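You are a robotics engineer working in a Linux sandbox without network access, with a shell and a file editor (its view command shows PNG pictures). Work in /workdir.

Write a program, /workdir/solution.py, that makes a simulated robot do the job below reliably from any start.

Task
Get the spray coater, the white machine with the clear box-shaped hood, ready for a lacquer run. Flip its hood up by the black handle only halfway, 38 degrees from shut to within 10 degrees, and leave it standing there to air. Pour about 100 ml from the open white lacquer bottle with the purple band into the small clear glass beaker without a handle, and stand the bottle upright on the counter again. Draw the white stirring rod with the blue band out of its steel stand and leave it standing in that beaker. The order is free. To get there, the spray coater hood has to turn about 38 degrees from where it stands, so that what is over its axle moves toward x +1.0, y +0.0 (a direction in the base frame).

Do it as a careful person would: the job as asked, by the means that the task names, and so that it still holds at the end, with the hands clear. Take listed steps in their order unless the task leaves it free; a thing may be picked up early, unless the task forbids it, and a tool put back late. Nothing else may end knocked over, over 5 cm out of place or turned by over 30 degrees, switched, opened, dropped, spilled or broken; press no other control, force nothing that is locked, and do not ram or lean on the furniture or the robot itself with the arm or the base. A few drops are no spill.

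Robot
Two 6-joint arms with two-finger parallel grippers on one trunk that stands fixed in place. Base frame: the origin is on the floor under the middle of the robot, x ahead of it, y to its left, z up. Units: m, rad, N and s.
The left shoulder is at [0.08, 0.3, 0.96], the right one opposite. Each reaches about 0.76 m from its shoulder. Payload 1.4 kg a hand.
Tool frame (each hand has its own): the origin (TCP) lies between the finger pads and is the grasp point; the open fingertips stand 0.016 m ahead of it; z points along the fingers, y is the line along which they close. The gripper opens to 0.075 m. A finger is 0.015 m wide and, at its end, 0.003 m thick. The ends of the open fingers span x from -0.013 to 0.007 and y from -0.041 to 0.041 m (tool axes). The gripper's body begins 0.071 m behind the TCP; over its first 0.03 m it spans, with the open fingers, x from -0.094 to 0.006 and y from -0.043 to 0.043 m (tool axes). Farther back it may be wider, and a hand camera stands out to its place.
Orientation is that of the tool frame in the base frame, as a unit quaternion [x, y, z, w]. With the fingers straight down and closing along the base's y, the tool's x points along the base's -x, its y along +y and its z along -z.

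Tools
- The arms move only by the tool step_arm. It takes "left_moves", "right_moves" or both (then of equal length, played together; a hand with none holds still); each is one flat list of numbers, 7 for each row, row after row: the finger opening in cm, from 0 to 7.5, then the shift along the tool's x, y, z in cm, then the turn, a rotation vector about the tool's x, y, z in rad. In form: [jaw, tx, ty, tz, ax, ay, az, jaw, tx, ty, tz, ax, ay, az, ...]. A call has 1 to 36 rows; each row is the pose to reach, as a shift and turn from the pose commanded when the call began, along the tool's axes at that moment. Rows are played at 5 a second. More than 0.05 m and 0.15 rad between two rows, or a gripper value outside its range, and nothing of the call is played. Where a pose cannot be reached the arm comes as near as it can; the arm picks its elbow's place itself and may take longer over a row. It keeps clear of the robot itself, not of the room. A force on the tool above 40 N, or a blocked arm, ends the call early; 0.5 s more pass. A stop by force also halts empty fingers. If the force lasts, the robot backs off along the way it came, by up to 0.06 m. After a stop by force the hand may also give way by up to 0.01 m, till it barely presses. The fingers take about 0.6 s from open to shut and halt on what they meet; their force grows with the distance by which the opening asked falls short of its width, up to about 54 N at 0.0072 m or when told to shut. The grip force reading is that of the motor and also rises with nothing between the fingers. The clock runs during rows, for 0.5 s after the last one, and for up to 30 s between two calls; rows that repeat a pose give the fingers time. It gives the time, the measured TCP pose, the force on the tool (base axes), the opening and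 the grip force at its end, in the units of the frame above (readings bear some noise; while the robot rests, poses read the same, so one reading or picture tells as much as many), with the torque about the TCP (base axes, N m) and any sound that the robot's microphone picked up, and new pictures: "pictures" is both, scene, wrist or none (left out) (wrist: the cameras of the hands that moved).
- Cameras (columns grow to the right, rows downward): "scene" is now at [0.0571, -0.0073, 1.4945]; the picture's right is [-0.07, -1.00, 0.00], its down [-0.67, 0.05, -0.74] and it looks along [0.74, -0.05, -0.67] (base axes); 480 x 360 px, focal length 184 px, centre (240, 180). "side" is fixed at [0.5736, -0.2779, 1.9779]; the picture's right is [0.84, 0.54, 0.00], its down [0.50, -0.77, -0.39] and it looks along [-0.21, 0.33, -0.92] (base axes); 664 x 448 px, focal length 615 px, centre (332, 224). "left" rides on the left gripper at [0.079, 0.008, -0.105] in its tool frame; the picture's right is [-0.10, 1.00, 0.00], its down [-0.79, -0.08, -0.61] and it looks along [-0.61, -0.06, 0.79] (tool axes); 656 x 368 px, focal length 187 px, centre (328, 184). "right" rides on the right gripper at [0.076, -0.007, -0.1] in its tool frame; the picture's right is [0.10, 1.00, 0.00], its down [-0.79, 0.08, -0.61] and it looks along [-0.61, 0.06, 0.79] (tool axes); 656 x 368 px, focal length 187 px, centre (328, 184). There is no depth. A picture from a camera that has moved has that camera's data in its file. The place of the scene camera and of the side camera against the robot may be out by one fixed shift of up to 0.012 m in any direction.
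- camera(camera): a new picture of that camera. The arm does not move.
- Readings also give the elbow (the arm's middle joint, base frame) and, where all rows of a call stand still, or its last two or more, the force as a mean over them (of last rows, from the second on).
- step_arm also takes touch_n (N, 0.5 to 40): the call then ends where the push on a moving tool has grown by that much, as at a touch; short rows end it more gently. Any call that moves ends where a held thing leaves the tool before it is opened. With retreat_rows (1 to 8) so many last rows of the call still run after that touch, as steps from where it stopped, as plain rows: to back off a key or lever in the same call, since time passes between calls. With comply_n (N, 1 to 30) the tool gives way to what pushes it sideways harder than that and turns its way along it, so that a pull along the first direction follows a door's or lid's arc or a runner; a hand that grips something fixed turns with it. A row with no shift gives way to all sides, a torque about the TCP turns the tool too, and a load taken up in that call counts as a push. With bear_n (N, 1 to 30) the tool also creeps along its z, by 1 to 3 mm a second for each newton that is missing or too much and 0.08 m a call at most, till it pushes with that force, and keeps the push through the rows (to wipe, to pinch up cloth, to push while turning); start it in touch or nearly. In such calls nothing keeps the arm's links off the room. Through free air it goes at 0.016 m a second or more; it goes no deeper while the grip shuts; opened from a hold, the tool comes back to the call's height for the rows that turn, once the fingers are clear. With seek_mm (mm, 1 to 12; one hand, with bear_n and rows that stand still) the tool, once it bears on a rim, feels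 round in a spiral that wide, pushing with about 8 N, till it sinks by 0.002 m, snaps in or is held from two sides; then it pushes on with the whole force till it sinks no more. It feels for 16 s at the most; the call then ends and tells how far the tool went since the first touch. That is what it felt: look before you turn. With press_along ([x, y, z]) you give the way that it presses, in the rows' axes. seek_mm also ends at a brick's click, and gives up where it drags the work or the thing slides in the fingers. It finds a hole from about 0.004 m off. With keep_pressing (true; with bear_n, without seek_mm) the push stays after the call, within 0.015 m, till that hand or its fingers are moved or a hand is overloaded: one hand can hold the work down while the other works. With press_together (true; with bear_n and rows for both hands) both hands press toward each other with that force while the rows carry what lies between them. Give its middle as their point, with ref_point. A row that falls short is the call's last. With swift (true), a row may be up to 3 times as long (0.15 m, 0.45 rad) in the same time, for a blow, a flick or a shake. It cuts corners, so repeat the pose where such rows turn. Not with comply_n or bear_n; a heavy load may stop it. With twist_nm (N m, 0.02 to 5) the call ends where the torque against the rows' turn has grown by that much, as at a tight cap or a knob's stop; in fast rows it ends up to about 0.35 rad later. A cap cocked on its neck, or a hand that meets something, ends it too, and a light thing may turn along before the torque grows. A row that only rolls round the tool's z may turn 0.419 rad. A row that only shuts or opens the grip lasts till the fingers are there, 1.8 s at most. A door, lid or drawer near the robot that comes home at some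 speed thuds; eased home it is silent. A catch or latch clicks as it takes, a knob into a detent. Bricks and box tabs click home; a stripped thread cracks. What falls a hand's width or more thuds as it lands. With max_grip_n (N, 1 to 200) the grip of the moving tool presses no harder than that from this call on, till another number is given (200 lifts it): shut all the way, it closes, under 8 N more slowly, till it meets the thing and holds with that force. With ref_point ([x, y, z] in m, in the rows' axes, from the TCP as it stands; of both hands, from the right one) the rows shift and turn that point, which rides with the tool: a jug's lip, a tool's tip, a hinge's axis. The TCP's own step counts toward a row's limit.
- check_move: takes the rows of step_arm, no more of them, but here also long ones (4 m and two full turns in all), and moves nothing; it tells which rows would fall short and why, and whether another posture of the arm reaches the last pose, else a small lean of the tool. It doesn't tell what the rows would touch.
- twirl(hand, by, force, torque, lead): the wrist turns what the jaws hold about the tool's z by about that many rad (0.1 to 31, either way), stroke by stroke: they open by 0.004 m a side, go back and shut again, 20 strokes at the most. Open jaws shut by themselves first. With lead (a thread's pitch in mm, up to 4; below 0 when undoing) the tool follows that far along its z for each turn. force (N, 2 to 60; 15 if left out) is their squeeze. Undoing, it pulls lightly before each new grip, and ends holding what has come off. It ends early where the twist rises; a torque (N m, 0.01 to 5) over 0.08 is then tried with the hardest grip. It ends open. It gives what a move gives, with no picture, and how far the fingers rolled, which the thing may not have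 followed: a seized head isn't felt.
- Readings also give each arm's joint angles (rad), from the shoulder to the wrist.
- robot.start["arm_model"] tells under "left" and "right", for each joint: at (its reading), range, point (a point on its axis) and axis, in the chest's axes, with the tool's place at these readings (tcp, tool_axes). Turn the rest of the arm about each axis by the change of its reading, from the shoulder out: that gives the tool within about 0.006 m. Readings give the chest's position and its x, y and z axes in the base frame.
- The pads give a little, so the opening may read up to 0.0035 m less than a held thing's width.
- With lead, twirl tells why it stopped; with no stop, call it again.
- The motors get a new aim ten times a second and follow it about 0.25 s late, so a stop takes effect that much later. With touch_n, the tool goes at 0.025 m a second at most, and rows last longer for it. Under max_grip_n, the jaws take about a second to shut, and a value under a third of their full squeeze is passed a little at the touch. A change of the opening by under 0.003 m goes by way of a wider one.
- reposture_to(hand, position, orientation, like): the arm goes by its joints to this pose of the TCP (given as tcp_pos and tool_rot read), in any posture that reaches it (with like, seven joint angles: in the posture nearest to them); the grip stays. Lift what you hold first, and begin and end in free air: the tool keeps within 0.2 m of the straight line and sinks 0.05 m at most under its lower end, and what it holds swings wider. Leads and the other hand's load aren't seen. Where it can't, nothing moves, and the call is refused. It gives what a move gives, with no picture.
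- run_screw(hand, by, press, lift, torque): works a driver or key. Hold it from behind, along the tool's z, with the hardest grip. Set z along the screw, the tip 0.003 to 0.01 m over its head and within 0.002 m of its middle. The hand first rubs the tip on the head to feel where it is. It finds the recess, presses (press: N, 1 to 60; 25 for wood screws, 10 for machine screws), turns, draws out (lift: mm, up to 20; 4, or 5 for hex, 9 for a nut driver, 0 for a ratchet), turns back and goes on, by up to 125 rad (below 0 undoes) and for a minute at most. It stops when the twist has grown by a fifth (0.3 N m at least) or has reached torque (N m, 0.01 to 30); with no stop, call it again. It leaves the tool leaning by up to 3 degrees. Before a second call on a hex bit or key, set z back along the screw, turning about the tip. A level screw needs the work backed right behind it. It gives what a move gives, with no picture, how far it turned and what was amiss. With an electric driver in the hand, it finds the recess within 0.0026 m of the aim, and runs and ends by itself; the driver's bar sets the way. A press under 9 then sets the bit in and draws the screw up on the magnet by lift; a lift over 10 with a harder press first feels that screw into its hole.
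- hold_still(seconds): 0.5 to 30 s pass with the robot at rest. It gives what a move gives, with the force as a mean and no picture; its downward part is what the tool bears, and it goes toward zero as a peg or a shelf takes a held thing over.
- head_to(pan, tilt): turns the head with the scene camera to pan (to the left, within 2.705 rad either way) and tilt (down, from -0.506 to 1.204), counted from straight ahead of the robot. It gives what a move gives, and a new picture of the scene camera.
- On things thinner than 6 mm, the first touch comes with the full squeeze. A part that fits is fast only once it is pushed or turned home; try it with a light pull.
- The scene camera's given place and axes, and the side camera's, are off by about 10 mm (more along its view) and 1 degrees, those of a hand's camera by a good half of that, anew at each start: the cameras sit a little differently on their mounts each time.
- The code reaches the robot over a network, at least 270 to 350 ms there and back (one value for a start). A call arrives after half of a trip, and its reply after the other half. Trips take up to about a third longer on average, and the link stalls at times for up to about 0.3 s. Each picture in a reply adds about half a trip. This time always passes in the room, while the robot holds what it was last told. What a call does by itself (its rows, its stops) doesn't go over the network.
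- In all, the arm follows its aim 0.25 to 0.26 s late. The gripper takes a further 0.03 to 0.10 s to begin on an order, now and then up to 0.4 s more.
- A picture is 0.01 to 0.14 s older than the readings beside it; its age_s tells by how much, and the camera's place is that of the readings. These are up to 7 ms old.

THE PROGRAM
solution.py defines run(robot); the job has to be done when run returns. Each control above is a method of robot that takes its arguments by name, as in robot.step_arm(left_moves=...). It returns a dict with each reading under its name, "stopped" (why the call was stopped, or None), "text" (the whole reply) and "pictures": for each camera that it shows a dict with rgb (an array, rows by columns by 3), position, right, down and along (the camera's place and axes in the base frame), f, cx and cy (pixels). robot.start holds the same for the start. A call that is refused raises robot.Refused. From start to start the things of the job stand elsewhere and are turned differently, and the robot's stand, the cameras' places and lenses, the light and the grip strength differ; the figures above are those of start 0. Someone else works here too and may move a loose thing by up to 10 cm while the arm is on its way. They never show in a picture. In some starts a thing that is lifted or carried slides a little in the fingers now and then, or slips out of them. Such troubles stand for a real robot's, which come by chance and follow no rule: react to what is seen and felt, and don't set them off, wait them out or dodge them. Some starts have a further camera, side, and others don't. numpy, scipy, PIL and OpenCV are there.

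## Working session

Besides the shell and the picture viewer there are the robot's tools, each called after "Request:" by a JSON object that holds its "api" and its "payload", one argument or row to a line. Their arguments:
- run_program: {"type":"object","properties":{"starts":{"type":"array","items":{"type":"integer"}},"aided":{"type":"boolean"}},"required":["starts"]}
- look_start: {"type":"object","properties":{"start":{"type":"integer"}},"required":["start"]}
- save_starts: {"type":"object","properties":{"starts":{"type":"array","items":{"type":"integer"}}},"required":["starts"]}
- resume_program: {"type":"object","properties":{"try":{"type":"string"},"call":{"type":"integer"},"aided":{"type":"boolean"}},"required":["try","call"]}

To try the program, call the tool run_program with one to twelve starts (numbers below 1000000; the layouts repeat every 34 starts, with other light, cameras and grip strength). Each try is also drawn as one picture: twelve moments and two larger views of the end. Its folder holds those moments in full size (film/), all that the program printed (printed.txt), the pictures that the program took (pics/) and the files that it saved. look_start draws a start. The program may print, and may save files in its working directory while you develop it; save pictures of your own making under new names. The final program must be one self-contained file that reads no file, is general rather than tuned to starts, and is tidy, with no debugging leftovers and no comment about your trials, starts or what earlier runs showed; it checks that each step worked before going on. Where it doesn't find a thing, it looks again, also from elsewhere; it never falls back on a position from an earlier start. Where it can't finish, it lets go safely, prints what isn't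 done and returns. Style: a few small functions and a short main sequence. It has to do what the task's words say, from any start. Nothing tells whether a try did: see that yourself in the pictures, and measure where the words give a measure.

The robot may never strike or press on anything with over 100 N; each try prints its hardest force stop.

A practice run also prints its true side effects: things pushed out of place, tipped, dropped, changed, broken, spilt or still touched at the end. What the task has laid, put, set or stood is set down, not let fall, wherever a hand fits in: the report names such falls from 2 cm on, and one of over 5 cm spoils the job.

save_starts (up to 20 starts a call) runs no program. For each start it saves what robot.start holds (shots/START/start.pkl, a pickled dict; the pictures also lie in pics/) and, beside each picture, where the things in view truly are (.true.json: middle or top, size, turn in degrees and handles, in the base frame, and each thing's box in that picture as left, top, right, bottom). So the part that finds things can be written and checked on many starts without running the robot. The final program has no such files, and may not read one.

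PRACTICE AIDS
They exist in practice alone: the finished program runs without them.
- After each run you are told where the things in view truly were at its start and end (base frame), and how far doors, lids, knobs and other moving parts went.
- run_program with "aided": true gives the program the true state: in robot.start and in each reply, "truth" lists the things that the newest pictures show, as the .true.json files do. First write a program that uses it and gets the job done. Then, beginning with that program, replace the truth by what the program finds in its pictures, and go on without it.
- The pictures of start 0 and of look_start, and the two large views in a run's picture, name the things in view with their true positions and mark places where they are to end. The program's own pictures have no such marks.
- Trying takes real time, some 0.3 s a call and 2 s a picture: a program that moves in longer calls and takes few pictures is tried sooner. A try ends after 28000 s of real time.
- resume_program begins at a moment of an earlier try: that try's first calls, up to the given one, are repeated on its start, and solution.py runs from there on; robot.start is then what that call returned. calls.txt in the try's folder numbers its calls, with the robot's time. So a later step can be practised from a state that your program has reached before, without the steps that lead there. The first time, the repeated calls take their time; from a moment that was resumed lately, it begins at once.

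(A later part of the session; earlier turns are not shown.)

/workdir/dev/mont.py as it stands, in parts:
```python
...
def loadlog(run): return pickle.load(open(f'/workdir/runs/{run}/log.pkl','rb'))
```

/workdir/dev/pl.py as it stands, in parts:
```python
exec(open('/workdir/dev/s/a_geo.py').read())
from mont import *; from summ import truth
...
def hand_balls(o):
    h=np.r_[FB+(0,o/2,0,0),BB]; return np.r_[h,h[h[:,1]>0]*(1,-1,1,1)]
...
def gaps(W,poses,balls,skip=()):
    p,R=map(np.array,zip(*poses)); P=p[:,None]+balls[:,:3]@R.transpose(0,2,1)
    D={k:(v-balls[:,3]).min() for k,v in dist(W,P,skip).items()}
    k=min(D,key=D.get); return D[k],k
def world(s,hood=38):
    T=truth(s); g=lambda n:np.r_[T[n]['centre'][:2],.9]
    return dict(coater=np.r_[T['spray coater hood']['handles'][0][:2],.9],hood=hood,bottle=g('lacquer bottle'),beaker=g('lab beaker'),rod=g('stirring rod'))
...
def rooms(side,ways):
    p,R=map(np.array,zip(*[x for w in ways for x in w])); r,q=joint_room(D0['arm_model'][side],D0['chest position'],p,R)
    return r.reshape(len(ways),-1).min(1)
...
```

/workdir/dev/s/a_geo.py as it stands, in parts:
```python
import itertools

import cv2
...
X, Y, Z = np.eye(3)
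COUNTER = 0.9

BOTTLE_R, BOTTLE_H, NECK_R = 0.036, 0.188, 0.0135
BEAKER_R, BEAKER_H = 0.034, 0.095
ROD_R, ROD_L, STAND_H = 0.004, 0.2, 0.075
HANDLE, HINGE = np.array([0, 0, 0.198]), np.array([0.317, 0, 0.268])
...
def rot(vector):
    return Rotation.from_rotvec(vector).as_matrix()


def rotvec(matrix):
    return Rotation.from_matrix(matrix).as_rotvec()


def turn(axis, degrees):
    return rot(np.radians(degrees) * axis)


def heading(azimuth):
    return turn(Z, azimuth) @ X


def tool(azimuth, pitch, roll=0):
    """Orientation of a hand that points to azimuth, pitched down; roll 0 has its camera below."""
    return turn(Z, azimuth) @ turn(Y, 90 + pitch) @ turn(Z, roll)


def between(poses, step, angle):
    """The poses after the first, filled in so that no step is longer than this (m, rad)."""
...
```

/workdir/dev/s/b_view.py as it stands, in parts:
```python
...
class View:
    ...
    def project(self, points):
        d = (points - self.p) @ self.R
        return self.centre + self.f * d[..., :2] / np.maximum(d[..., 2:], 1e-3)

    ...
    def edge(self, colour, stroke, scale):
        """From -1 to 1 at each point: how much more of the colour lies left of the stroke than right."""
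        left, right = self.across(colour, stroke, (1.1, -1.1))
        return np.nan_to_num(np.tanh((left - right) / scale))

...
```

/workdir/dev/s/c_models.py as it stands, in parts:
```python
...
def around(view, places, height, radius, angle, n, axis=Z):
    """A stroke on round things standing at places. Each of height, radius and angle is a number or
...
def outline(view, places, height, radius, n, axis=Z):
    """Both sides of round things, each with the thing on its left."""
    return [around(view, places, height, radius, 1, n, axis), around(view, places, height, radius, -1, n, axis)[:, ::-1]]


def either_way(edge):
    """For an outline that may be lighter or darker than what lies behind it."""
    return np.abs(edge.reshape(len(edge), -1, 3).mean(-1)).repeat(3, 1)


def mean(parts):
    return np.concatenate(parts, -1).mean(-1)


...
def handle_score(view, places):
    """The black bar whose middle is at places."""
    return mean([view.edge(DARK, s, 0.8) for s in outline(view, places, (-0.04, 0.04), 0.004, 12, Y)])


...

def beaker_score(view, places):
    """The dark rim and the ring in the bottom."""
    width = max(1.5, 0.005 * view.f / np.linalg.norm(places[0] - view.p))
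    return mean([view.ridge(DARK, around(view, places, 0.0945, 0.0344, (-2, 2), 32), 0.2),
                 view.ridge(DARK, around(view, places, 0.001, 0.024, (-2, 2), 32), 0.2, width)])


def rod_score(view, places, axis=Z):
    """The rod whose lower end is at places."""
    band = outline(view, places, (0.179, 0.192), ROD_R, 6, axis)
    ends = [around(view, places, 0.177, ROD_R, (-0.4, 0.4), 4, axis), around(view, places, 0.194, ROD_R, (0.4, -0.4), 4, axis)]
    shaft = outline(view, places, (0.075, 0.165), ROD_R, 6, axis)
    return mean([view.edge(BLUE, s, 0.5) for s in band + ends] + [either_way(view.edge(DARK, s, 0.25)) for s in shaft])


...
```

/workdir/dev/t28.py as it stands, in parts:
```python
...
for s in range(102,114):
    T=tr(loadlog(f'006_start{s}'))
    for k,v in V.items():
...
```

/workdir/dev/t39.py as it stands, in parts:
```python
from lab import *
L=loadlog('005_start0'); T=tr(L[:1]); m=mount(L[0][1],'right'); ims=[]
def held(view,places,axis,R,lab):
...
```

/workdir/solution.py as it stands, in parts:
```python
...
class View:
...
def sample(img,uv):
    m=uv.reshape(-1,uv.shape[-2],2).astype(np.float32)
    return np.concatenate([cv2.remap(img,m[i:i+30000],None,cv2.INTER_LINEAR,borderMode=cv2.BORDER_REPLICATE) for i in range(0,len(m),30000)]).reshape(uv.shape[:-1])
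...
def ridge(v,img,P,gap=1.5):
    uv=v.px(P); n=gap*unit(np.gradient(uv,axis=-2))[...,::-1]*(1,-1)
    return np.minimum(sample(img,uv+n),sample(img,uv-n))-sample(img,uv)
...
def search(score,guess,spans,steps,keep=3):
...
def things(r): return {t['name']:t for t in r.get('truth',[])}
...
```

```bash
cd /workdir/dev; python3 - <<'E'
from mont import *
L=loadlog('005_start0')
for i in(1,3,9): print(L[i][0],repr(L[i][1].get('text'))[:900],list(L[i][1]),'\n')
for s in range(102,114):
    for t,r in loadlog(f'006_start{s}'):
        if 'row' in r.get('text',''): print(s,t,r['text'][:250])
print(list(L[0][1])); print(L[0][1]['arm_model']['left'].keys())
E
cat > t41.py <<'E'
from pl import *
def hold(gh,pitch,foot,az,lean=0):
    R=turn(heading(az+90),-lean)@tool(az,pitch); return foot+gh*R@(Z@tool(0,pitch)),R
for s in range(34):
    W=world(s); out=[]
    for side in('left','right'):
      for pitch in(30,40,45):
        gh=.14; A=range(-60,61,15); b=[]
        for ways,skip in(([[(hold(gh,pitch,W['rod']+u*Z,a)[0]-k*tool(a,pitch)[:,2],tool(a,pitch)) for u,k in((.008,.12),(.008,.06),(.008,0),(.1,0))] for a in A],('rod',)),
                     ([[hold(gh,pitch,W['beaker']+u*Z+k*heading(a),a,l) for k,u,l in((-.1,.12,0),(0,.125,22),(.01,.06,22),(.018,.004,22))] for a in A],('rod',))):
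            rm=rooms(side,ways); gp=[gaps(W,w,hand_balls(.04),skip) for w in ways]
            o=max(zip(A,gp,rm),key=lambda x:min(x[1][0],x[2]*.15)); b.append('%d:%d/%d'%(o[0],1000*o[1][0],np.degrees(o[2])))
        if side=='left' or pitch==40: out.append('%s%d %-22s'%(side[0],pitch,' '.join(b)))
    print('%2d'%s,*out)
E
python3 t41.py
```

```text
park "t: 3.4\nleft_tcp_pos: [0.2487, 0.4005, 1.0793]\nleft_tool_rot: [-0.002, 0.925, 0.001, 0.381]\nleft_force: [1.3, -3.5, -4.0]\nleft_moment: [0.04, -0.08, 0.09]\nleft_opening: 0.075\nleft_finger_force: 0.0\nleft_joint angles: [-0.773, -0.592, 0.0, 1.955, 1.157, 1.059, -0.6]\nleft_elbow: [-0.0278, 0.2114, 1.1787]\nright_tcp_pos: [0.3066, -0.2993, 0.8842]\nright_tool_rot: [-0.005, 1.0, -0.001, 0.002]\nright_force: [-0.6, 1.0, 0.4]\nright_moment: [0.04, 0.01, -0.02]\nright_opening: 0.075\nright_finger_force: 0.0\nright_joint angles: [0.005, 0.14, 0.0, 2.065, 0.934, 1.573, -0.005]\nright_elbow: [0.1179, -0.2995, 1.2208]\nleft joints allow a turn about the tool's z of: [1.396, -2.967]\nchest position: [-0.0001, -0.0001, 0.96]\nchest axes: [[1.0, 0.0, 0.0], [0.0, 1.0, 0.0], [0.0, 0.0, 1.0]]\nhead pan, tilt: [-0.07, 0.74]" ['stopped', 'text', 't', 'left_tcp_pos', 'left_tool_rot', 'left_force', 'left_moment', 'left_opening', 'left_finger_force', 'left_joint angles', 'left_elbow', 'right_tcp_pos', 'right_tool_rot', 'right_force', 'right_moment', 'right_opening', 'right_finger_force', 'right_joint angles', 'right_elbow', "left joints allow a turn about the tool's z of", 'chest position', 'chest axes', 'head pan, tilt', 'truth', 'pictures'] 

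shape "t: 11.4\nleft_tcp_pos: [0.3104, 0.1921, 1.2275]\nleft_tool_rot: [0.397, 0.811, -0.19, 0.385]\nleft_force: [-0.3, -0.2, -1.1]\nleft_moment: [0.04, -0.02, -0.01]\nleft_opening: 0.075\nleft_finger_force: 0.0\nleft_joint angles: [0.147, -0.12, 0.0, 1.014, 1.524, 1.002, -0.545]\nleft_elbow: [0.049, 0.3016, 1.2228]\nleft hand out of reach, approached as far as the arm can: row 10 (row 10: joint 4 at its end (1 is at the shoulder); short by 0.009 m and 0.035 rad)\nright_tcp_pos: [0.2493, -0.3989, 1.079]\nright_tool_rot: [0.002, 0.926, -0.001, 0.378]\nright_force: [0.1, 1.2, 0.1]\nright_moment: [0.08, 0.06, -0.04]\nright_opening: 0.075\nright_finger_force: 0.1\nright_joint angles: [-0.757, -0.59, 0.0, 1.951, 1.159, 1.072, -0.59]\nright_elbow: [-0.031, -0.2113, 1.1818]\nleft joints allow a turn about the tool's z of: [1.571, -0.175]\nchest position: [-0.0001, -0.0001, 0.96]\nchest axes: [[1.0, 0 ['stopped', 'text', 't', 'left_tcp_pos', 'left_tool_rot', 'left_force', 'left_moment', 'left_opening', 'left_finger_force', 'left_joint angles', 'left_elbow', 'left hand out of reach, approached as far as the arm can', 'right_tcp_pos', 'right_tool_rot', 'right_force', 'right_moment', 'right_opening', 'right_finger_force', 'right_joint angles', 'right_elbow', "left joints allow a turn about the tool's z of", 'chest position', 'chest axes', 'head pan, tilt', 'truth', 'pictures'] 

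shape90 'taken' ['stopped', 'text', 'taken', 'truth', 'pictures'] 

104 hood t: 17.5
left_tcp_pos: [0.3991, 0.0307, 1.24]
left_tool_rot: [-0.601, 0.653, -0.314, 0.337]
left_force: [-0.5, 1.3, -2.2]
left_moment: [0.04, 0.04, -0.01]
left_opening: 0.0748
left_finger_force: 0.0
left_joint angles: [0.831, 0.187, 0.0, 0.873, 1.316,
['stopped', 'text', 't', 'left_tcp_pos', 'left_tool_rot', 'left_force', 'left_moment', 'left_opening', 'left_finger_force', 'left_joint angles', 'left_elbow', 'right_tcp_pos', 'right_tool_rot', 'right_force', 'right_moment', 'right_opening', 'right_finger_force', 'right_joint angles', 'right_elbow', 'chest position', 'chest axes', 'head pan, tilt', 'truth', 'pictures', 'arm_model']
dict_keys(['at', 'range', 'point', 'axis', 'slides', 'tcp', 'tool_axes'])
 0 l30 -45:65/41 -45:33/40    l40 -45:63/26 -45:31/28    l45 -30:62/27 -45:30/20    r40 45:63/-29 15:31/16    
 1 l30 -45:65/39 -60:33/43    l40 -45:63/25 -60:31/25    l45 -30:62/26 -60:30/16    r40 45:63/-33 15:31/24    
 2 l30 -45:65/41 -60:33/36    l40 -45:63/26 -60:31/20    l45 -30:62/27 -60:30/13    r40 45:60/-29 15:31/18    
 3 l30 -45:65/39 -60:33/37    l40 -45:63/25 -45:31/23    l45 -30:62/26 -30:30/3     r40 45:63/-34 0:31/12     
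 4 l30 -60:65/26 -15:33/46    l40 -45:63/29 -15:31/24    l45 -30:62/27 -30:30/15    r40 45:63/-17 15:31/15    
 5 l30 -45:65/36 -15:33/47    l40 -30:63/33 -30:31/29    l45 -30:62/24 -30:30/20    r40 45:63/-66 30:31/-7    
 6 l30 -45:65/44 -60:33/28    l40 -45:63/26 -30:31/10    l45 -30:62/24 -30:30/-23   r40 45:63/-54 15:17/25    
 7 l30 -45:65/29 0:33/46      l40 -30:63/30 0:31/28      l45 -15:62/28 0:30/18      r40 60:63/-62 45:31/-10   
 8 l30 -30:65/32 -15:33/42    l40 0:63/35 -15:31/32      l45 -15:62/24 -15:30/23    r40 60:63/-119 45:31/-35  
 9 l30 -45:65/26 -30:33/48    l40 -30:63/29 -30:31/31    l45 -15:62/27 -30:30/21    r40 60:63/-69 30:11/15    
10 l30 -60:65/25 -45:33/45    l40 -45:63/29 -30:31/22    l45 -15:62/27 -30:30/-11   r40 45:63/-36 15:31/25    
11 l30 -45:65/43 -30:33/49    l40 -45:63/28 -30:31/29    l45 -30:62/27 -45:30/13    r40 45:63/-21 15:25/24    
12 l30 -45:65/42 -45:33/48    l40 -45:63/27 -45:31/29    l45 -30:62/27 -45:30/17    r40 45:63/-25 15:31/26    
13 l30 -30:65/31 -60:33/16    l40 0:63/35 -45:31/21      l45 -15:62/24 -45:30/14    r40 60:61/-122 45:31/23   
14 l30 -45:65/34 0:33/44      l40 -30:63/32 0:31/25      l45 -30:62/25 0:30/15      r40 60:63/-47 30:31/-13   
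15 l30 30:62/30 -45:33/31     l40 -30:59/24 -45:31/16    l45 15:57/23 -30:30/20     r40 60:63/-98 45:31/3     
16 l30 -30:65/28 15:33/44     l40 0:63/35 0:31/32        l45 0:62/27 0:30/23        r40 60:63/-136 45:31/-87  
17 l30 -30:65/42 -60:33/36    l40 -30:63/26 -60:31/15    l45 -15:62/25 -45:30/18    r40 60:63/-141 15:31/20   
18 l30 -45:65/43 -60:33/41    l40 -45:63/28 -45:31/23    l45 -30:62/27 -45:30/2     r40 45:63/-22 0:31/22     
19 l30 -30:65/39 -60:33/41    l40 -30:63/25 -60:31/24    l45 -15:62/26 -60:30/16    r40 60:63/-89 15:31/23    
20 l30 -30:65/37 -60:33/30    l40 0:63/35 -60:31/16      l45 -15:62/25 -45:30/19    r40 60:59/-99 30:31/26    
21 l30 -45:65/41 -45:33/48    l40 -45:63/27 -45:31/29    l45 -30:62/27 -45:30/18    r40 45:63/-27 15:31/26    
22 l30 -30:65/40 -45:33/34    l40 -30:63/27 -45:31/24    l45 -15:62/26 -45:30/17    r40 60:56/-82 30:31/21    
23 l30 -45:65/41 -30:33/43    l40 -45:63/27 -30:31/32    l45 -30:62/27 -45:30/18    r40 45:63/-27 15:31/15    
24 l30 -30:65/40 -60:33/39    l40 -30:63/26 -60:31/20    l45 -15:62/26 -45:30/21    r40 60:63/-90 15:31/23    
25 l30 -45:65/25 -60:33/26    l40 -30:63/29 -45:31/25    l45 -15:62/27 -45:30/17    r40 60:57/-99 30:31/21    
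26 l30 -60:65/36 -15:33/46    l40 -45:63/29 -15:31/23    l45 -30:62/23 -30:30/6     r40 45:63/-21 30:31/10    
27 l30 -30:65/37 -60:33/29    l40 -15:63/33 -45:31/23    l45 0:62/27 -30:30/16      r40 60:63/-165 30:31/21   
28 l30 -60:65/26 -15:33/47    l40 -45:63/29 -30:31/31    l45 -30:62/27 -30:30/22    r40 45:63/-17 30:31/24    
29 l30 -60:65/25 -30:33/47    l40 -30:63/35 -45:31/25    l45 -15:61/27 -45:30/14    r40 45:62/-37 30:31/20    
30 l30 -60:65/37 -30:33/47    l40 -45:63/31 -30:31/23    l45 -30:62/25 -30:30/-4    r40 45:63/-10 15:31/24    
31 l30 -45:65/39 -60:33/42    l40 -45:63/25 -60:31/23    l45 -30:62/26 -60:30/13    r40 45:63/-36 15:31/25    
32 l30 -15:65/52 -60:33/15    l40 -15:63/36 -45:31/20    l45 -30:62/27 -30:30/21    r40 45:54/-29 45:31/6     
33 l30 -30:65/38 -60:33/33    l40 -15:63/33 -45:31/25    l45 -15:62/24 -45:30/12    r40 60:63/-162 15:31/16   
```

```bash
cd /workdir/dev; python3 - <<'E'
s=open('s/a_geo.py').read()
s=s.replace("import itertools\n","from functools import partial\nfrom itertools import product\n")
open('s/a_geo.py','w').write(s)
s=open('s/c_models.py').read()
a=s.index('def beaker_score'); b=s.index('def rod_score')
s=s[:a]+'''def held_bottle_score(view, places, axis):
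    """As much of the bottle as the hand that holds it sees."""
    body = outline(view, places, (0.012, 0.085), BOTTLE_R, 12, axis) + [around(view, places, 0.001, 0.0335, (-0.8, 0.8), 15, axis)]
    band = [around(view, places, 0.1045, BOTTLE_R, (-0.85, 0.85), 15, axis), around(view, places, 0.117, BOTTLE_R, (0.85, -0.85), 6, axis)]
    return mean([either_way(view.edge(DARK, s, 0.2)) for s in body] + [view.edge(DARK, s, 0.3) for s in band])


def beaker_score(view, places):
    """The dark rim, and the ring in the bottom or the lacquer that covers it."""
    width = max(1.5, 0.005 * view.f / np.linalg.norm(places[0] - view.p))
    rim = view.ridge(DARK, around(view, places, 0.0945, 0.0344, (-2, 2), 32), 0.2)
    ring = view.ridge(DARK, around(view, places, 0.001, 0.024, (-2, 2), 32), 0.2, width)
    lacquer = outline(view, places, (0.004, 0.02), 0.033, 5) + [around(view, places, 0.003, 0.033, (-0.9, 0.9), 16)]
    return (mean([rim]) + np.maximum(mean([ring]), mean([view.edge(PURPLE, s, 0.15) for s in lacquer]))) / 2


def lacquer_level(view, place):
    """How high the purple reaches on the beaker's far wall."""
    heights = np.arange(-0.006, 0.08, 0.0005)
    wall = around(view, place + heights[:, None] * Z, 0, 0.0325, (1.3, 2.7), 24)
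    counter = around(view, place[None], 0, 0.045, (-1.2, 1.2), 24)
    wet = view.sample(PURPLE, view.project(wall)) > np.nanmedian(view.sample(PURPLE, view.project(counter))) + 0.06
    drop = np.correlate(wet.mean(1), np.repeat([0.1, -0.1], 10))
    return heights[drop.argmax() + 10] if drop.max() > 0.25 else 0


'''+s[b:]
open('s/c_models.py','w').write(s)
E
cat > s/d_plan.py <<'E'


# Balls (x, y, z, radius) that fill half of a hand, and (height, radius) that fill a carried thing.
FINGER_BALLS = np.array([(-3, 2, 10, 7), (-8, 4, -8, 12), (-4, 7, -35, 13), (-30, 7, -35, 13), (-8, 12, -62, 16),
                         (-44, 12, -60, 16), (-80, 12, -64, 16)]) / 1000
BODY_BALLS = np.array([(-18, 22, -93, 26), (-70, 22, -93, 26), (-44, 0, -125, 34), (-44, 0, -170, 40),
                       (-44, 0, -215, 50), (82, 0, -110, 22), (35, 0, -125, 15)]) / 1000
LOAD_BALLS = {"bottle": np.array([(25, 42), (55, 37), (85, 37), (120, 37), (155, 24), (178, 16)]) / 1000,
              "rod": np.c_[np.linspace(0, ROD_L, 11), np.full(11, 0.008)]}


class Grip:
    """How a long thing sits in a hand: its lower end in the tool's frame, and the hand's pitch when it is upright."""

    def __init__(self, name, height, pitch, jaw):
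        self.name, self.pitch, self.jaw = name, pitch, jaw
        self.foot = -height * self.axis

    @property
    def axis(self):
        return Z @ tool(0, self.pitch)

    def pose(self, foot, azimuth, lean=np.eye(3)):
        """The hand's pose that puts the thing's lower end there."""
        R = lean @ tool(azimuth, self.pitch)
        return foot - R @ self.foot, R


def backed(pose, distance):
    return pose[0] - distance * pose[1][:, 2], pose[1]


def box(points, low, high):
    outside = np.maximum(np.array(low) - points, points - np.array(high))
    return np.linalg.norm(np.maximum(outside, 0), axis=-1) + np.minimum(outside.max(-1), 0)


def post(points, radius, height):
    return box(np.stack([np.hypot(points[..., 0], points[..., 1]), points[..., 2]], -1), (-1, -1), (radius, height))


def distances(places, hood, points):
    """From points to the trunk, the counter, the machines and the loose things."""
    at = points - places["coater"]
    on_hood = (at - HINGE) @ turn(Y, hood) + HINGE
    fixed = [post(points, 0.07, 1.6), box(at, (-0.2, -2, -1), (1, 2, 0)), box(at, (0.012, -0.168, 0), (0.33, 0.168, 0.09)),
             box(at, (0.04, 0.2, 0), (1, 2, 0.25)), box(at, (0.1, -2, 0), (1, -0.17, 0.27)),
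             box(on_hood, (0.032, -0.162, 0.09), (0.32, 0.162, 0.27))]
    found = {"fixed": np.min(fixed, 0), "handle": box(on_hood, (-0.005, -0.055, 0.193), (0.035, 0.055, 0.203))}
    for name, posts in {"bottle": [(BOTTLE_R, 0.15), (0.017, BOTTLE_H)], "beaker": [(BEAKER_R + 0.003, BEAKER_H)],
                        "stand": [(0.028, 0.008), (0.01, STAND_H)], "rod": [(0.005, ROD_L + 0.01)]}.items():
        if name in places:
            found[name] = np.min([post(points - places[name], *size) for size in posts], 0)
    return found


def joint_room(model, chest, p, R):
    """For each pose, how far (rad) the arm's joints stay from their ends; below zero where it is out of reach."""
    free = np.ptp(model["range"], axis=1) > 0
    at, span, points, axes = (np.array(model[key])[free] for key in ("at", "range", "point", "axis"))
    q = np.zeros((len(p), len(at)))
    for _ in range(20):
        M, t, pivots, hinges = np.tile(np.eye(3), (len(p), 1, 1)), np.array(chest), [], []
        for point, axis, angle in zip(points, axes, q.T):
            pivots.append(M @ point + t)
            hinges.append(M @ axis)
            M = M @ rot(angle[:, None] * axis)
            t = pivots[-1] - M @ point
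        tcp, hinges = M @ model["tcp"] + t, np.stack(hinges, 1)
        error = np.c_[p - tcp, 0.2 * rotvec(R @ model["tool_axes"] @ M.transpose(0, 2, 1))]
        J = np.concatenate([np.cross(hinges, tcp[:, None] - np.stack(pivots, 1)), 0.2 * hinges], -1)
        step = np.linalg.solve(J @ J.transpose(0, 2, 1) + 1e-4 * np.eye(6), J @ error[..., None])[..., 0]
        q = np.clip(q + step / np.maximum(1, np.abs(step).max(1, keepdims=True) / 0.4), *(span.T - at))
    return np.minimum(at + q - span[:, 0], span[:, 1] - at - q).min(1) - 20 * np.linalg.norm(error, axis=1)


def best(options, margins, purpose):
    """The option that keeps farthest from things and from the joints' ends, over the fewest poses."""
    rated = [(margins(*option), option) for option in options]
    room, option = min(rated, key=lambda pair: (np.exp(-pair[0] / 0.006) + 0.001).sum())
    note("plan", purpose, [o for o in option if np.isscalar(o)], "room", round(1000 * room.min()))  #DEV
    if room.min() < 0:
        raise Trouble(f"there is no room to {purpose}")
    return option
E
cat > s/e_hand.py <<'E'


class Trouble(Exception):
    """A step did not go as planned."""


class Hand:
    """One arm. It is given poses in the room; its camera tells how its readings differ from those."""

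    def __init__(self, bench, side):
        self.bench, self.robot, self.side = bench, bench.robot, side
        self.sign = 1 if side == "left" else -1
        self.shift, self.twist = np.zeros(3), np.eye(3)
        self.jaw, self.grip = OPEN, None
        self.read(self.robot.start)
        self.aim = self.p, self.R
        view = View(self.robot.start["pictures"][side])
        view.p, view.R = self.R.T @ (view.p - self.p), self.R.T @ view.R
        self.camera = view.p + search(partial(finger_score, view), np.zeros(3), [0.02] * 3, 0.002)[1], view.R

    def read(self, reply):
        self.p = np.array(reply[f"{self.side}_tcp_pos"])
        self.R = Rotation.from_quat(reply[f"{self.side}_tool_rot"]).as_matrix()
        self.opening = reply[f"{self.side}_opening"]

    @property
    def pose(self):
        return self.p + self.shift, self.twist @ self.R

    @property
    def lag(self):
        """How far the soft arm is commanded beyond where it is."""
        return self.aim[0] - self.p, self.aim[1] @ self.R.T

    def play(self, aims, **options):
        for first in range(0, len(aims), 36):
            part, (p, R), (lag, sag) = aims[first:first + 36], self.aim, self.lag
            rows = [float(v) for q, S in part for v in (100 * self.jaw, *100 * (q - p) @ R, *rotvec(R.T @ S))]
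            reply = self.robot.step_arm(**{f"{self.side}_moves": rows}, **options)
            self.read(reply)
            self.aim = part[-1]
            trace(self, reply)  #DEV
            if reply["stopped"] or "as far as the arm can" in reply["text"]:
                self.aim = self.p + lag, sag @ self.R
                raise Trouble(f"the {self.side} arm was stopped: {reply['stopped'] or 'out of reach'}")
        return reply

    def move(self, *way, pace=0.02, loose=False):
        """Through these poses at pace (m a row). Unless loose, the arm's present lag is made up for."""
        lag, sag = (np.zeros(3), np.eye(3)) if loose else self.lag
        aims = [(p - self.shift + lag, sag @ self.twist.T @ R) for p, R in way]
        self.play(between([self.aim] + aims, pace, 3.3 * pace))

    def set_jaw(self, jaw, force=200):
        self.jaw = jaw
        self.play([self.aim] * 3, max_grip_n=force)

    def margins(self, way, grip=None, jaw=None, skip=(), hood=None):
        """For each pose, the room (m) that is left to things or, counted alike, to the joints' ends."""
        p, R = map(np.array, zip(*way))
        half = np.r_[FINGER_BALLS + (0, (grip.jaw if jaw is None else jaw) / 2, 0, 0), BODY_BALLS]
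        balls = np.r_[half, half * (1, -1, 1, 1)]
        if grip:
            shape, skip = LOAD_BALLS[grip.name], (*skip, grip.name)
            balls = np.r_[balls, np.c_[grip.foot + shape[:, :1] * grip.axis, shape[:, 1]]]
        points = p[:, None] + balls[:, :3] @ R.transpose(0, 2, 1)
        found = distances(self.bench.places, self.bench.hood if hood is None else hood, points)
        gaps = np.min([d - balls[:, 3] for name, d in found.items() if name not in skip], (0, 2))
        start = self.robot.start
        return np.minimum(gaps, 0.15 * joint_room(start["arm_model"][self.side], start["chest position"], p - self.shift, self.twist.T @ R))

    def travel(self, goal):
        """To the goal: straight, or drawn back and raised where things are in the way."""
        ways = [[self.pose, goal]]
        for x, z in product((1, 0.42, 0.36, 0.3), (0, 1.1, 1.17, 1.25)):
            via = [(np.array([min(p[0], x), p[1], max(p[2], z)]), R) for p, R in ways[0]]
            ways += [[self.pose, *through, goal] for through in (via, via[:1], via[1:])]
        here = self.margins([self.pose], self.grip, self.jaw)
        way, = best([[way] for way in ways],
                    lambda way: self.margins(between(way, 0.02, 0.15), self.grip, self.jaw) - np.minimum(here - 0.005, 0), "move")
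        self.move(*way[1:], pace=0.02 if self.grip else 0.04, loose=not self.grip)

    def park(self):
        goal = np.array([0.25, 0.4 * self.sign, 1.08]), tool(-15 * self.sign, 45)
        if np.linalg.norm(self.pose[0] - goal[0]) > 0.05:
            self.travel(goal)
            self.look()

    def picture(self, rest=1):
        """A picture after so many rows at rest, with its camera in the tool's frame."""
        view = View(self.play([self.aim] * rest, pictures="wrist")["pictures"][self.side])
        view.p, view.R = self.camera
        return view

    def look(self, rest=1, settle=True):
        """A picture with its camera in the room. To settle is to correct the hand's pose by it."""
        view = self.picture(rest)
        if self.grip and self.grip.name == "bottle":
            self.check_grip(view)
        if settle:
            view.R = self.R @ self.camera[1]
            self.twist = view.level()
        p, R = self.pose
        view.p, view.R = p + R @ self.camera[0], R @ self.camera[1]
        if settle:
            self.shift = self.shift + self.bench.register(view)
        note("look", self.side, "shift", 1000 * self.shift, "twist", np.degrees(rotvec(self.twist)))  #DEV
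        return view

    def check_grip(self, view):
        """Follows the bottle where it slides or turns between the fingers."""
        grip = self.grip
        height = -grip.foot @ grip.axis

        def placed(fits):
            axis = -np.sin(10 * fits[:, 2:]) * Z - np.cos(10 * fits[:, 2:]) * X
            return fits[:, :1] * X + fits[:, 1:2] * Z - height * axis, axis

        guess = np.r_[(grip.foot + height * grip.axis)[::2], np.radians(grip.pitch) / 10]
        score, fit = search(lambda fits: held_bottle_score(view, *placed(fits)), guess, (0.024, 0.014, 0.024), 0.002)
        note("held", round(float(score), 2), 1000 * placed(fit[None])[0][0], np.degrees(10 * fit[2]).round(1))  #DEV
        if score > 0.45:
            grip.foot, grip.pitch = placed(fit[None])[0][0], np.degrees(10 * fit[2])

    def find(self, name, view, span=0.03):
        """Corrects a thing's place by this view."""
        model, least = SIGHTS[name]
        score, place = search(partial(model, view), self.bench.places[name], [span] * 3, 0.003)
        note("find", name, round(float(score), 2), 1000 * (place - self.bench.places[name]))  #DEV
        if score < least:
            raise Trouble(f"the {name} is no longer where it was")
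        self.bench.places[name] = place

    def let_go(self, jaw):
        """Takes the strain off the arm, opens and draws back."""
        self.move(self.pose, pace=0.008, loose=True)
        self.grip = None
        self.set_jaw(jaw)
        self.move(backed(self.pose, 0.075), pace=0.012, loose=True)


SIGHTS = {"bottle": (bottle_score, 0.32), "beaker": (beaker_score, 0.34), "rod": (stand_score, 0.37)}


class Bench:
    """The robot's hands, and where it has seen the things."""

    def __init__(self, robot):
        self.robot, self.places, self.hood = robot, {}, 0
        self.hands = [Hand(self, side) for side in ("left", "right")]

    def register(self, view):
        """Shifts the view's camera so that it sees the coater at its place, and returns the shift."""
        if "coater" not in self.places:
            score, place = search(partial(coater_score, view), np.array([0.65, 0, COUNTER]), (0.2, 0.45, 0), 0.005)
            score, place = search(partial(coater_score, view), place, (0.04, 0.02, 0.04), 0.004)
            if score < 0.4:
                raise Trouble("the spray coater is not to be seen")
            self.places["coater"] = np.r_[place[:2], COUNTER]
        score, place = search(partial(coater_score, view), self.places["coater"], [0.045] * 3, 0.003)
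        note("coater", round(float(score), 2))  #DEV
        shift = (self.places["coater"] - place) * (score > 0.3)
        view.p = view.p + shift
        return shift

    def head_view(self, pan=0, tilt=0.8):
        view = View(self.robot.head_to(pan=pan, tilt=tilt)["pictures"]["scene"])
        view.level()
        self.register(view)
        return view

    def views(self):
        for pan, tilt in ((0, 0.8), (0.35, 0.9), (-0.35, 0.9)):
            yield self.head_view(pan, tilt)
        for hand in self.hands:
            hand.travel((np.array([0.3, 0.15 * hand.sign, 1.16]), tool(-15 * hand.sign, 50)))
            view = hand.look()
            hand.park()
            yield view

    def spot(self, view, names):
        """Seeks these things all over the counter and returns those that it saw."""
        seen = set()
        if "hood" in names:
            score, (angle,) = search(lambda a: handle_score(view, self.handle(a)), np.array([50.0]), [55], 0.25)
            note("spot hood", round(float(score), 2), angle.round(1))  #DEV
            if score > 0.35:
                self.hood = angle
                seen.add("hood")
        for name in names & set(SIGHTS):
            model, least = SIGHTS[name]
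            middle = self.places["coater"] * (1, 0, 1) - 0.08 * X
            score, place = search(partial(model, view), middle, (0.13, 0.45, 0), 0.004)
            note("spot", name, round(float(score), 2), 1000 * place)  #DEV
            if score > least:
                self.places[name] = place
                seen.add(name)
        if "rod" in seen:
            self.places["stand"] = self.places["rod"]
        return seen

    def survey(self, *needed):
        """Looks for all things, with the hands out of the way, and from elsewhere too for the needed ones."""
        for hand in self.hands:
            hand.park()
        missing = {"hood", *SIGHTS}
        for view in self.views():
            missing -= self.spot(view, missing)
            if not missing & set(needed):
                return view
        raise Trouble(f"the {' and the '.join(missing & set(needed))} could not be found")

    def handle(self, angle):
        return self.places["coater"] + HINGE + turn(Y, angle) @ (HANDLE - HINGE)
E
cat > s/f_steps.py <<'E'


def unfold(bench):
    """Lifts the hands from beside the counter, so that the head sees all of it."""
    bench.head_view()
    for hand in bench.hands:
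        hand.move((np.array([0.26, hand.p[1], 1.0]), tool(0, 85)), pace=0.04, loose=True)


def hood_pose(bench, angle, azimuth, pitch, end_pitch, roll):
    return bench.handle(angle), tool(azimuth, np.interp(angle, (0, HOOD_ANGLE), (pitch, end_pitch)), roll)


def raise_hood(bench):
    bench.survey("hood")
    if abs(bench.hood - HOOD_ANGLE) < 5:
        return

    def margins(hand, *posture):
        first, last = hood_pose(bench, bench.hood, *posture), hood_pose(bench, HOOD_ANGLE + 4, *posture)
        return np.r_[hand.margins([backed(first, d) for d in (0.11, 0.07, 0.03, 0.02)], jaw=0.035, skip=["handle"]),
                     hand.margins([backed(last, d) for d in (0, 0.075)], jaw=0.035, skip=["handle"], hood=HOOD_ANGLE + 6)]

    hand, *posture = best(product(bench.hands, (0, -15, 15, -30, 30), (15, 25, 35, 45), (0, -12), (90, -90)), margins, "reach the handle")
    hand.jaw = 0.035
    grasp = hood_pose(bench, bench.hood, *posture)
    hand.travel(backed(grasp, 0.11))
    hand.look()
    hand.move(backed(grasp, 0.055))
    hand.look()
    hand.move(grasp, pace=0.012)
    try:
        hand.set_jaw(0, force=25)
        hand.picture()  #DEV
        if not 0.003 < hand.opening < 0.02:
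            raise Trouble("the fingers missed the handle")
        for _ in range(12):
            arm = hand.pose[0] - bench.places["coater"] - HINGE
            bench.hood = np.degrees(np.arctan2(arm[2], -arm[0]) - np.arctan2(*((HANDLE - HINGE) * (-1, 1, 1))[::-2]))
            note("hood", bench.hood.round(1))  #DEV
            if abs(bench.hood - HOOD_ANGLE) < 1.5:
                break
            goal = bench.hood + np.clip(HOOD_ANGLE - bench.hood, -8, 8)
            hand.move(hood_pose(bench, goal, *posture), pace=0.012)
        hand.picture()  #DEV
    finally:
        hand.let_go(0.035)
    bench.survey("hood")
    if abs(bench.hood - HOOD_ANGLE) > 5:
        raise Trouble(f"the hood stands at {bench.hood:.0f} degrees")


def pour_pose(bench, grip, tilt, azimuth, side):
    """The bottle tips sideways from the hand, and its lip comes over the beaker as it does."""
    toward, tilts = azimuth + 82 * side, (0, 30, 45, 60, 72, 88)
    along = np.interp(tilt, tilts, (-0.1, -0.06, -0.03, -0.015, -0.012, -0.012))
    above = np.interp(tilt, tilts, (0.14, 0.12, 0.105, 0.085, 0.071, 0.065))
    lip = bench.places["beaker"] + along * heading(toward) + (BEAKER_H + above) * Z
    lean = turn(heading(toward + 90), tilt)
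    return grip.pose(lip - lean @ (BOTTLE_H * Z + NECK_R * heading(toward)), azimuth, lean)


def reach_margins(hand, grip, place, azimuth, rise=0.06):
    """For the way in to a standing thing, and up with it."""
    grasp = grip.pose(place, azimuth)
    way = [backed(grasp, d) for d in (0.13, 0.09, 0.05, 0.02, 0)] + [grip.pose(place + rise * Z, azimuth)]
    return hand.margins(way, jaw=OPEN, skip=[grip.name])


def take(hand, grip, azimuth, jaw, stops, lift=0.0):
    """Closes in on a standing thing, looking at it from each stop, and grips it."""
    def grasp():
        return grip.pose(hand.bench.places[grip.name] + lift * Z, azimuth)

    hand.jaw = jaw
    hand.travel(backed(grasp(), stops[0]))
    for stop in (*stops[1:], 0):
        hand.find(grip.name, hand.look())
        hand.move(backed(grasp(), stop), pace=0.012)
    hand.set_jaw(0)
    hand.picture()  #DEV
    if abs(hand.opening - grip.jaw) > 0.006:
        hand.let_go(jaw)
        raise Trouble(f"the fingers missed the {grip.name}")
    hand.grip = grip


def pour(hand, *posture):
    """Tips the bottle a little at a time while the hand's camera watches the lacquer rise."""
    bench, tilt, level = hand.bench, 0, 0
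    hand.travel(pour_pose(bench, hand.grip, 0, *posture))
    try:
        for tilt in (0, 30, 45):
            hand.move(pour_pose(bench, hand.grip, tilt, *posture))
        hand.find("beaker", hand.look())
        while level < LEVEL - 0.0015:
            tilt += 5 if tilt < 60 else np.clip((LEVEL - level) / 0.007, 0.4, 2.5)
            if tilt > 100:
                raise Trouble("the bottle is empty")
            hand.move(pour_pose(bench, hand.grip, tilt, *posture), pace=0.012)
            view = hand.look(rest=6 if level else 2, settle=False)
            if not level:
                hand.find("beaker", view, 0.009)
            level = lacquer_level(view, bench.places["beaker"])
            note("tilt", round(tilt, 1), "level", round(1000 * level, 1))  #DEV
    finally:
        for back in (65, 45, 30, 0):
            if back < tilt:
                hand.move(pour_pose(bench, hand.grip, back, *posture), pace=0.03)
                note("back", lacquer_level(hand.look(settle=False), bench.places["beaker"]))  #DEV


def put_bottle(hand, azimuth):
    grip, place = hand.grip, hand.bench.places["bottle"]
    hand.travel(grip.pose(place + 0.04 * Z, azimuth))
    hand.look(settle=False)
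    for height in (0.025, 0.012):
        hand.move(grip.pose(place + height * Z, azimuth), pace=0.01)
    hand.move(grip.pose(place - 0.004 * Z, azimuth), pace=0.006, loose=True)
    hand.let_go(OPEN)


def pour_lacquer(bench):
    bench.survey("bottle", "beaker")
    grip = Grip("bottle", 0.08, 20, 2 * BOTTLE_R)

    def reaching(hand, azimuth):
        return reach_margins(hand, grip, bench.places["bottle"], azimuth)

    def pouring(hand, *posture):
        return hand.margins([pour_pose(bench, grip, tilt, *posture) for tilt in (0, 30, 45, 60, 75, 90)], grip)

    def plan(hand):
        return hand, *best(product([hand], range(-70, 71, 10)), reaching, "reach the bottle")[1:], *best(product([hand], range(-64, 65, 8), (1, -1)), pouring, "pour")[1:]

    plans = []
    for hand in bench.hands:
        try:
            plans.append(plan(hand))
        except Trouble:
            pass
    if not plans:
        raise Trouble("there is no room to pour")
    hand, azimuth, *posture = best(plans, lambda hand, azimuth, *posture: np.r_[reaching(hand, azimuth), pouring(hand, *posture)], "pour")
    take(hand, grip, azimuth, OPEN, (0.13, 0.06))
    errors = hand.shift, hand.twist
    try:
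        for _ in range(2):
            hand.move(grip.pose(bench.places["bottle"] + 0.055 * Z, azimuth), pace=0.012)
        hand.look(settle=False)
        pour(hand, *posture)
    finally:
        hand.shift, hand.twist = errors
        put_bottle(hand, azimuth)


def stand_rod(bench):
    bench.survey("rod", "beaker")
    grip = Grip("rod", 0.14, 38, 2 * ROD_R)

    def dipping(azimuth):
        lean = turn(heading(azimuth + 90), -20)
        return [grip.pose(bench.places["beaker"] + along * heading(azimuth) + height * Z, azimuth, lean)
                for along, height in ((0, 0.125), (0.005, 0.08), (0.014, 0.02), (0.016, 0.003))]

    def watching(azimuth, back, height):
        return grip.pose(bench.places["beaker"] - back * heading(azimuth) + height * Z, azimuth)

    hand, azimuth = best(product(bench.hands, range(-60, 61, 15)), lambda hand, azimuth: reach_margins(hand, grip, bench.places["rod"], azimuth, 0.11), "reach the rod")
    take(hand, grip, azimuth, 0.045, (0.13, 0.07), 0.008)
    foot = hand.pose[0] + hand.pose[1] @ grip.foot
    for height in (0.02, 0.05, 0.1):
        hand.move(grip.pose(foot + height * Z, azimuth), pace=0.01)
    hand.picture()  #DEV
    azimuth, back, height = best([(a, *spot) for a in range(-60, 61, 15) for spot in ((0.12, 0.05), (0.19, 0.125))],
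                                 lambda azimuth, *spot: np.r_[hand.margins([watching(azimuth, *spot)], grip), hand.margins(dipping(azimuth), jaw=0.03, skip=["rod"])], "dip the rod")
    hand.travel(watching(azimuth, back, height))
    view = hand.look()
    hand.find("beaker", view)
    note("level", lacquer_level(view, bench.places["beaker"]))  #DEV
    hand.travel(dipping(azimuth)[0])
    for pose in dipping(azimuth):
        hand.move(pose, pace=0.012)
    hand.picture()  #DEV
    hand.let_go(0.03)
    hand.picture()  #DEV
    bench.survey("beaker")


def run(robot):
    robot = Logged(robot)  #DEV
    bench = Bench(robot)
    unfold(bench)
    for step in (raise_hood, pour_lacquer, stand_rod):
        for _ in range(1):
            try:
                step(bench)
                break
            except Trouble as trouble:
                print(f"{step.__name__}: {trouble}")
    robot.dump()  #DEV
E
python3 - <<'E'
s=open('s/a_geo.py').read()
s=s.replace("COUNTER = 0.9\n","COUNTER, OPEN = 0.9, 0.075\nHOOD_ANGLE = 38\nLEVEL = 0.0315  # of 100 ml in the beaker\n")
open('s/a_geo.py','w').write(s)
E
cat > devlog.py <<'E'


import pickle, sys, time, traceback
np.set_printoptions(precision=1, suppress=True, linewidth=200)
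NOTES, LOG = [], []
def where():
    f = sys._getframe(2); names = []
    while f and f.f_code.co_name != 'run':
        if f.f_code.co_name not in ('play', 'call', '<lambda>'): names.append(f.f_code.co_name)
        f = f.f_back
    return '/'.join(names[::-1])
def note(*a): NOTES.append('      ' + ' '.join(str(x) for x in a))
def trace(h, r):
    NOTES.append('%3d t%.0f %s %s p%s lag%s sag%s op%.1f %s' % (len(LOG), r['t'], where(), h.side[0], (1000 * h.p).round().astype(int), (1000 * h.lag[0]).round().astype(int), np.degrees(rotvec(h.lag[1])), 1000 * h.opening,
        (r['stopped'] or '') + ''.join(l for l in r['text'].split('\n') if 'as far as' in l or 'sound' in l or 'heard' in l)))
class Logged:
    def __init__(s, robot):
        s.robot = robot; s.start = robot.start; s.Refused = robot.Refused; LOG.append(('start', robot.start)); s.t0 = time.process_time()
    def __getattr__(s, n):
        def call(**k):
            try: r = getattr(s.robot, n)(**k)
            except Exception: s.dump(); raise
            LOG.append((where(), r)); return r
        return call
    def dump(s):
        pickle.dump(LOG, open('log.pkl', 'wb')); open('notes.txt', 'w').write('\n'.join(NOTES) + '\ncpu %.0f\n' % (time.process_time() - s.t0))
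E
cat > build.sh <<'E'
#!/bin/bash
cd /workdir/dev
if [ "$1" = final ]; then cat s/*.py | grep -v '#DEV' > ../solution.py; else cat s/*.py devlog.py > ../solution.py; fi
python3 -m py_compile ../solution.py && wc -l ../solution.py
E
chmod +x build.sh; ./build.sh; sed -i 's/\[a-c\]_/[a-d]_/' lab.py
```

```text
780 ../solution.py
```

Request:
{"api": "run_program", "payload": {
  "starts": [0],
  "aided": true
}}

```text
start 0: the program ran to its end; ended at 200 s after 99 calls; force stops 0; side effects: stir rod is still touched; picture: runs/007_start0/film.png
truly, at the start (base frame, m): spray coater hood middle [0.727, 0.07, 1.112], turned to -0.0 degrees (shut 0.0, open 75.0); lacquer bottle middle [0.433, -0.146, 0.994], turned -60.0 degrees; lab beaker middle [0.476, 0.059, 0.947], turned -90.0 degrees; wash counter top [0.5, -0.1, 0.9], turned -90.0 degrees; stirring rod middle [0.445, 0.174, 1.008], turned -180.0 degrees; stirring rod stand middle [0.445, 0.174, 0.937], turned -180.0 degrees; lid middle [0.52, -0.26, 0.908], turned -180.0 degrees; potting mould middle [0.5, 0.482, 0.925], turned -90.0 degrees; spray coater power switch middle [0.603, 0.202, 0.946], turned to -7.0 degrees (shut -7.0, open 7.0); spray coater start button middle [0.604, 0.154, 0.946], slid to -0.0 (shut 0.0, open 0.003); spray coater stop button middle [0.604, 0.104, 0.946], slid to -0.0 (shut 0.0, open 0.003); measuring jug middle [0.5, 0.642, 0.972], turned -90.0 degrees; wash cupboard second door middle [0.41, 0.365, 0.493], turned to 0.0 degrees (shut 0.0, open 95.0); vacuum chamber pump switch middle [0.633, 0.552, 0.943], turned to -7.0 degrees (shut -7.0, open 7.0); wash cupboard third door middle [0.41, -0.125, 0.493], turned to 0.0 degrees (shut 0.0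, open 95.0); vacuum chamber power switch middle [0.633, 0.596, 0.943], turned to -7.0 degrees (shut -7.0, open 7.0)
truly, at the end (base frame, m): spray coater hood middle [0.727, 0.07, 1.112], turned to -0.0 degrees (shut 0.0, open 75.0); lacquer bottle middle [0.431, -0.146, 0.994], turned -59.0 degrees; lab beaker middle [0.476, 0.059, 0.947], turned -90.0 degrees; wash counter top [0.5, -0.1, 0.9], turned -90.0 degrees; stirring rod middle [0.321, 0.136, 1.175], turned -180.0 degrees; stirring rod stand middle [0.449, 0.171, 0.937], turned -179.0 degrees; lid middle [0.52, -0.26, 0.908], turned -180.0 degrees; spray coater start button middle [0.604, 0.154, 0.946], slid to -0.0 (shut 0.0, open 0.003); spray coater stop button middle [0.604, 0.104, 0.946], slid to -0.0 (shut 0.0, open 0.003); spray coater power switch middle [0.603, 0.202, 0.946], turned to -7.0 degrees (shut -7.0, open 7.0); circuit board middle [0.5, -0.7, 0.908], turned -180.0 degrees
truly, parts that move: spray coater hood turns from 0 (shut) to 75 (open) degrees: -0 at the start, -0 to 16.9 on the way, -0 at the end; spray coater power switch turns from -7 (shut) to 7 (open) degrees: -7 at the start, -7 to -7 on the way, -7 at the end; spray coater start button slides from 0 (shut) to 3 (open) mm: -0 at the start, -0 to -0 on the way, -0 at the end; spray coater stop button slides from 0 (shut) to 3 (open) mm: -0 at the start, -0 to -0 on the way, -0 at the end; wash cupboard second door turns from 0 (shut) to 95 (open) degrees: 0 at the start, 0 to 0 on the way, 0 at the end; vacuum chamber pump switch turns from -7 (shut) to 7 (open) degrees: -7 at the start, -7 to -7 on the way, -7 at the end; wash cupboard third door turns from 0 (shut) to 95 (open) degrees: 0 at the start, 0 to 0 on the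 way, 0 at the end; vacuum chamber power switch turns from -7 (shut) to 7 (open) degrees: -7 at the start, -7 to -7 on the way, -7 at the end
raise_hood: the left arm was stopped: stopped in row 4 (left hand): the arm was blocked (hand on something outside); the commanded pose is now the measured one
stand_rod: the beaker is no longer where it was
```

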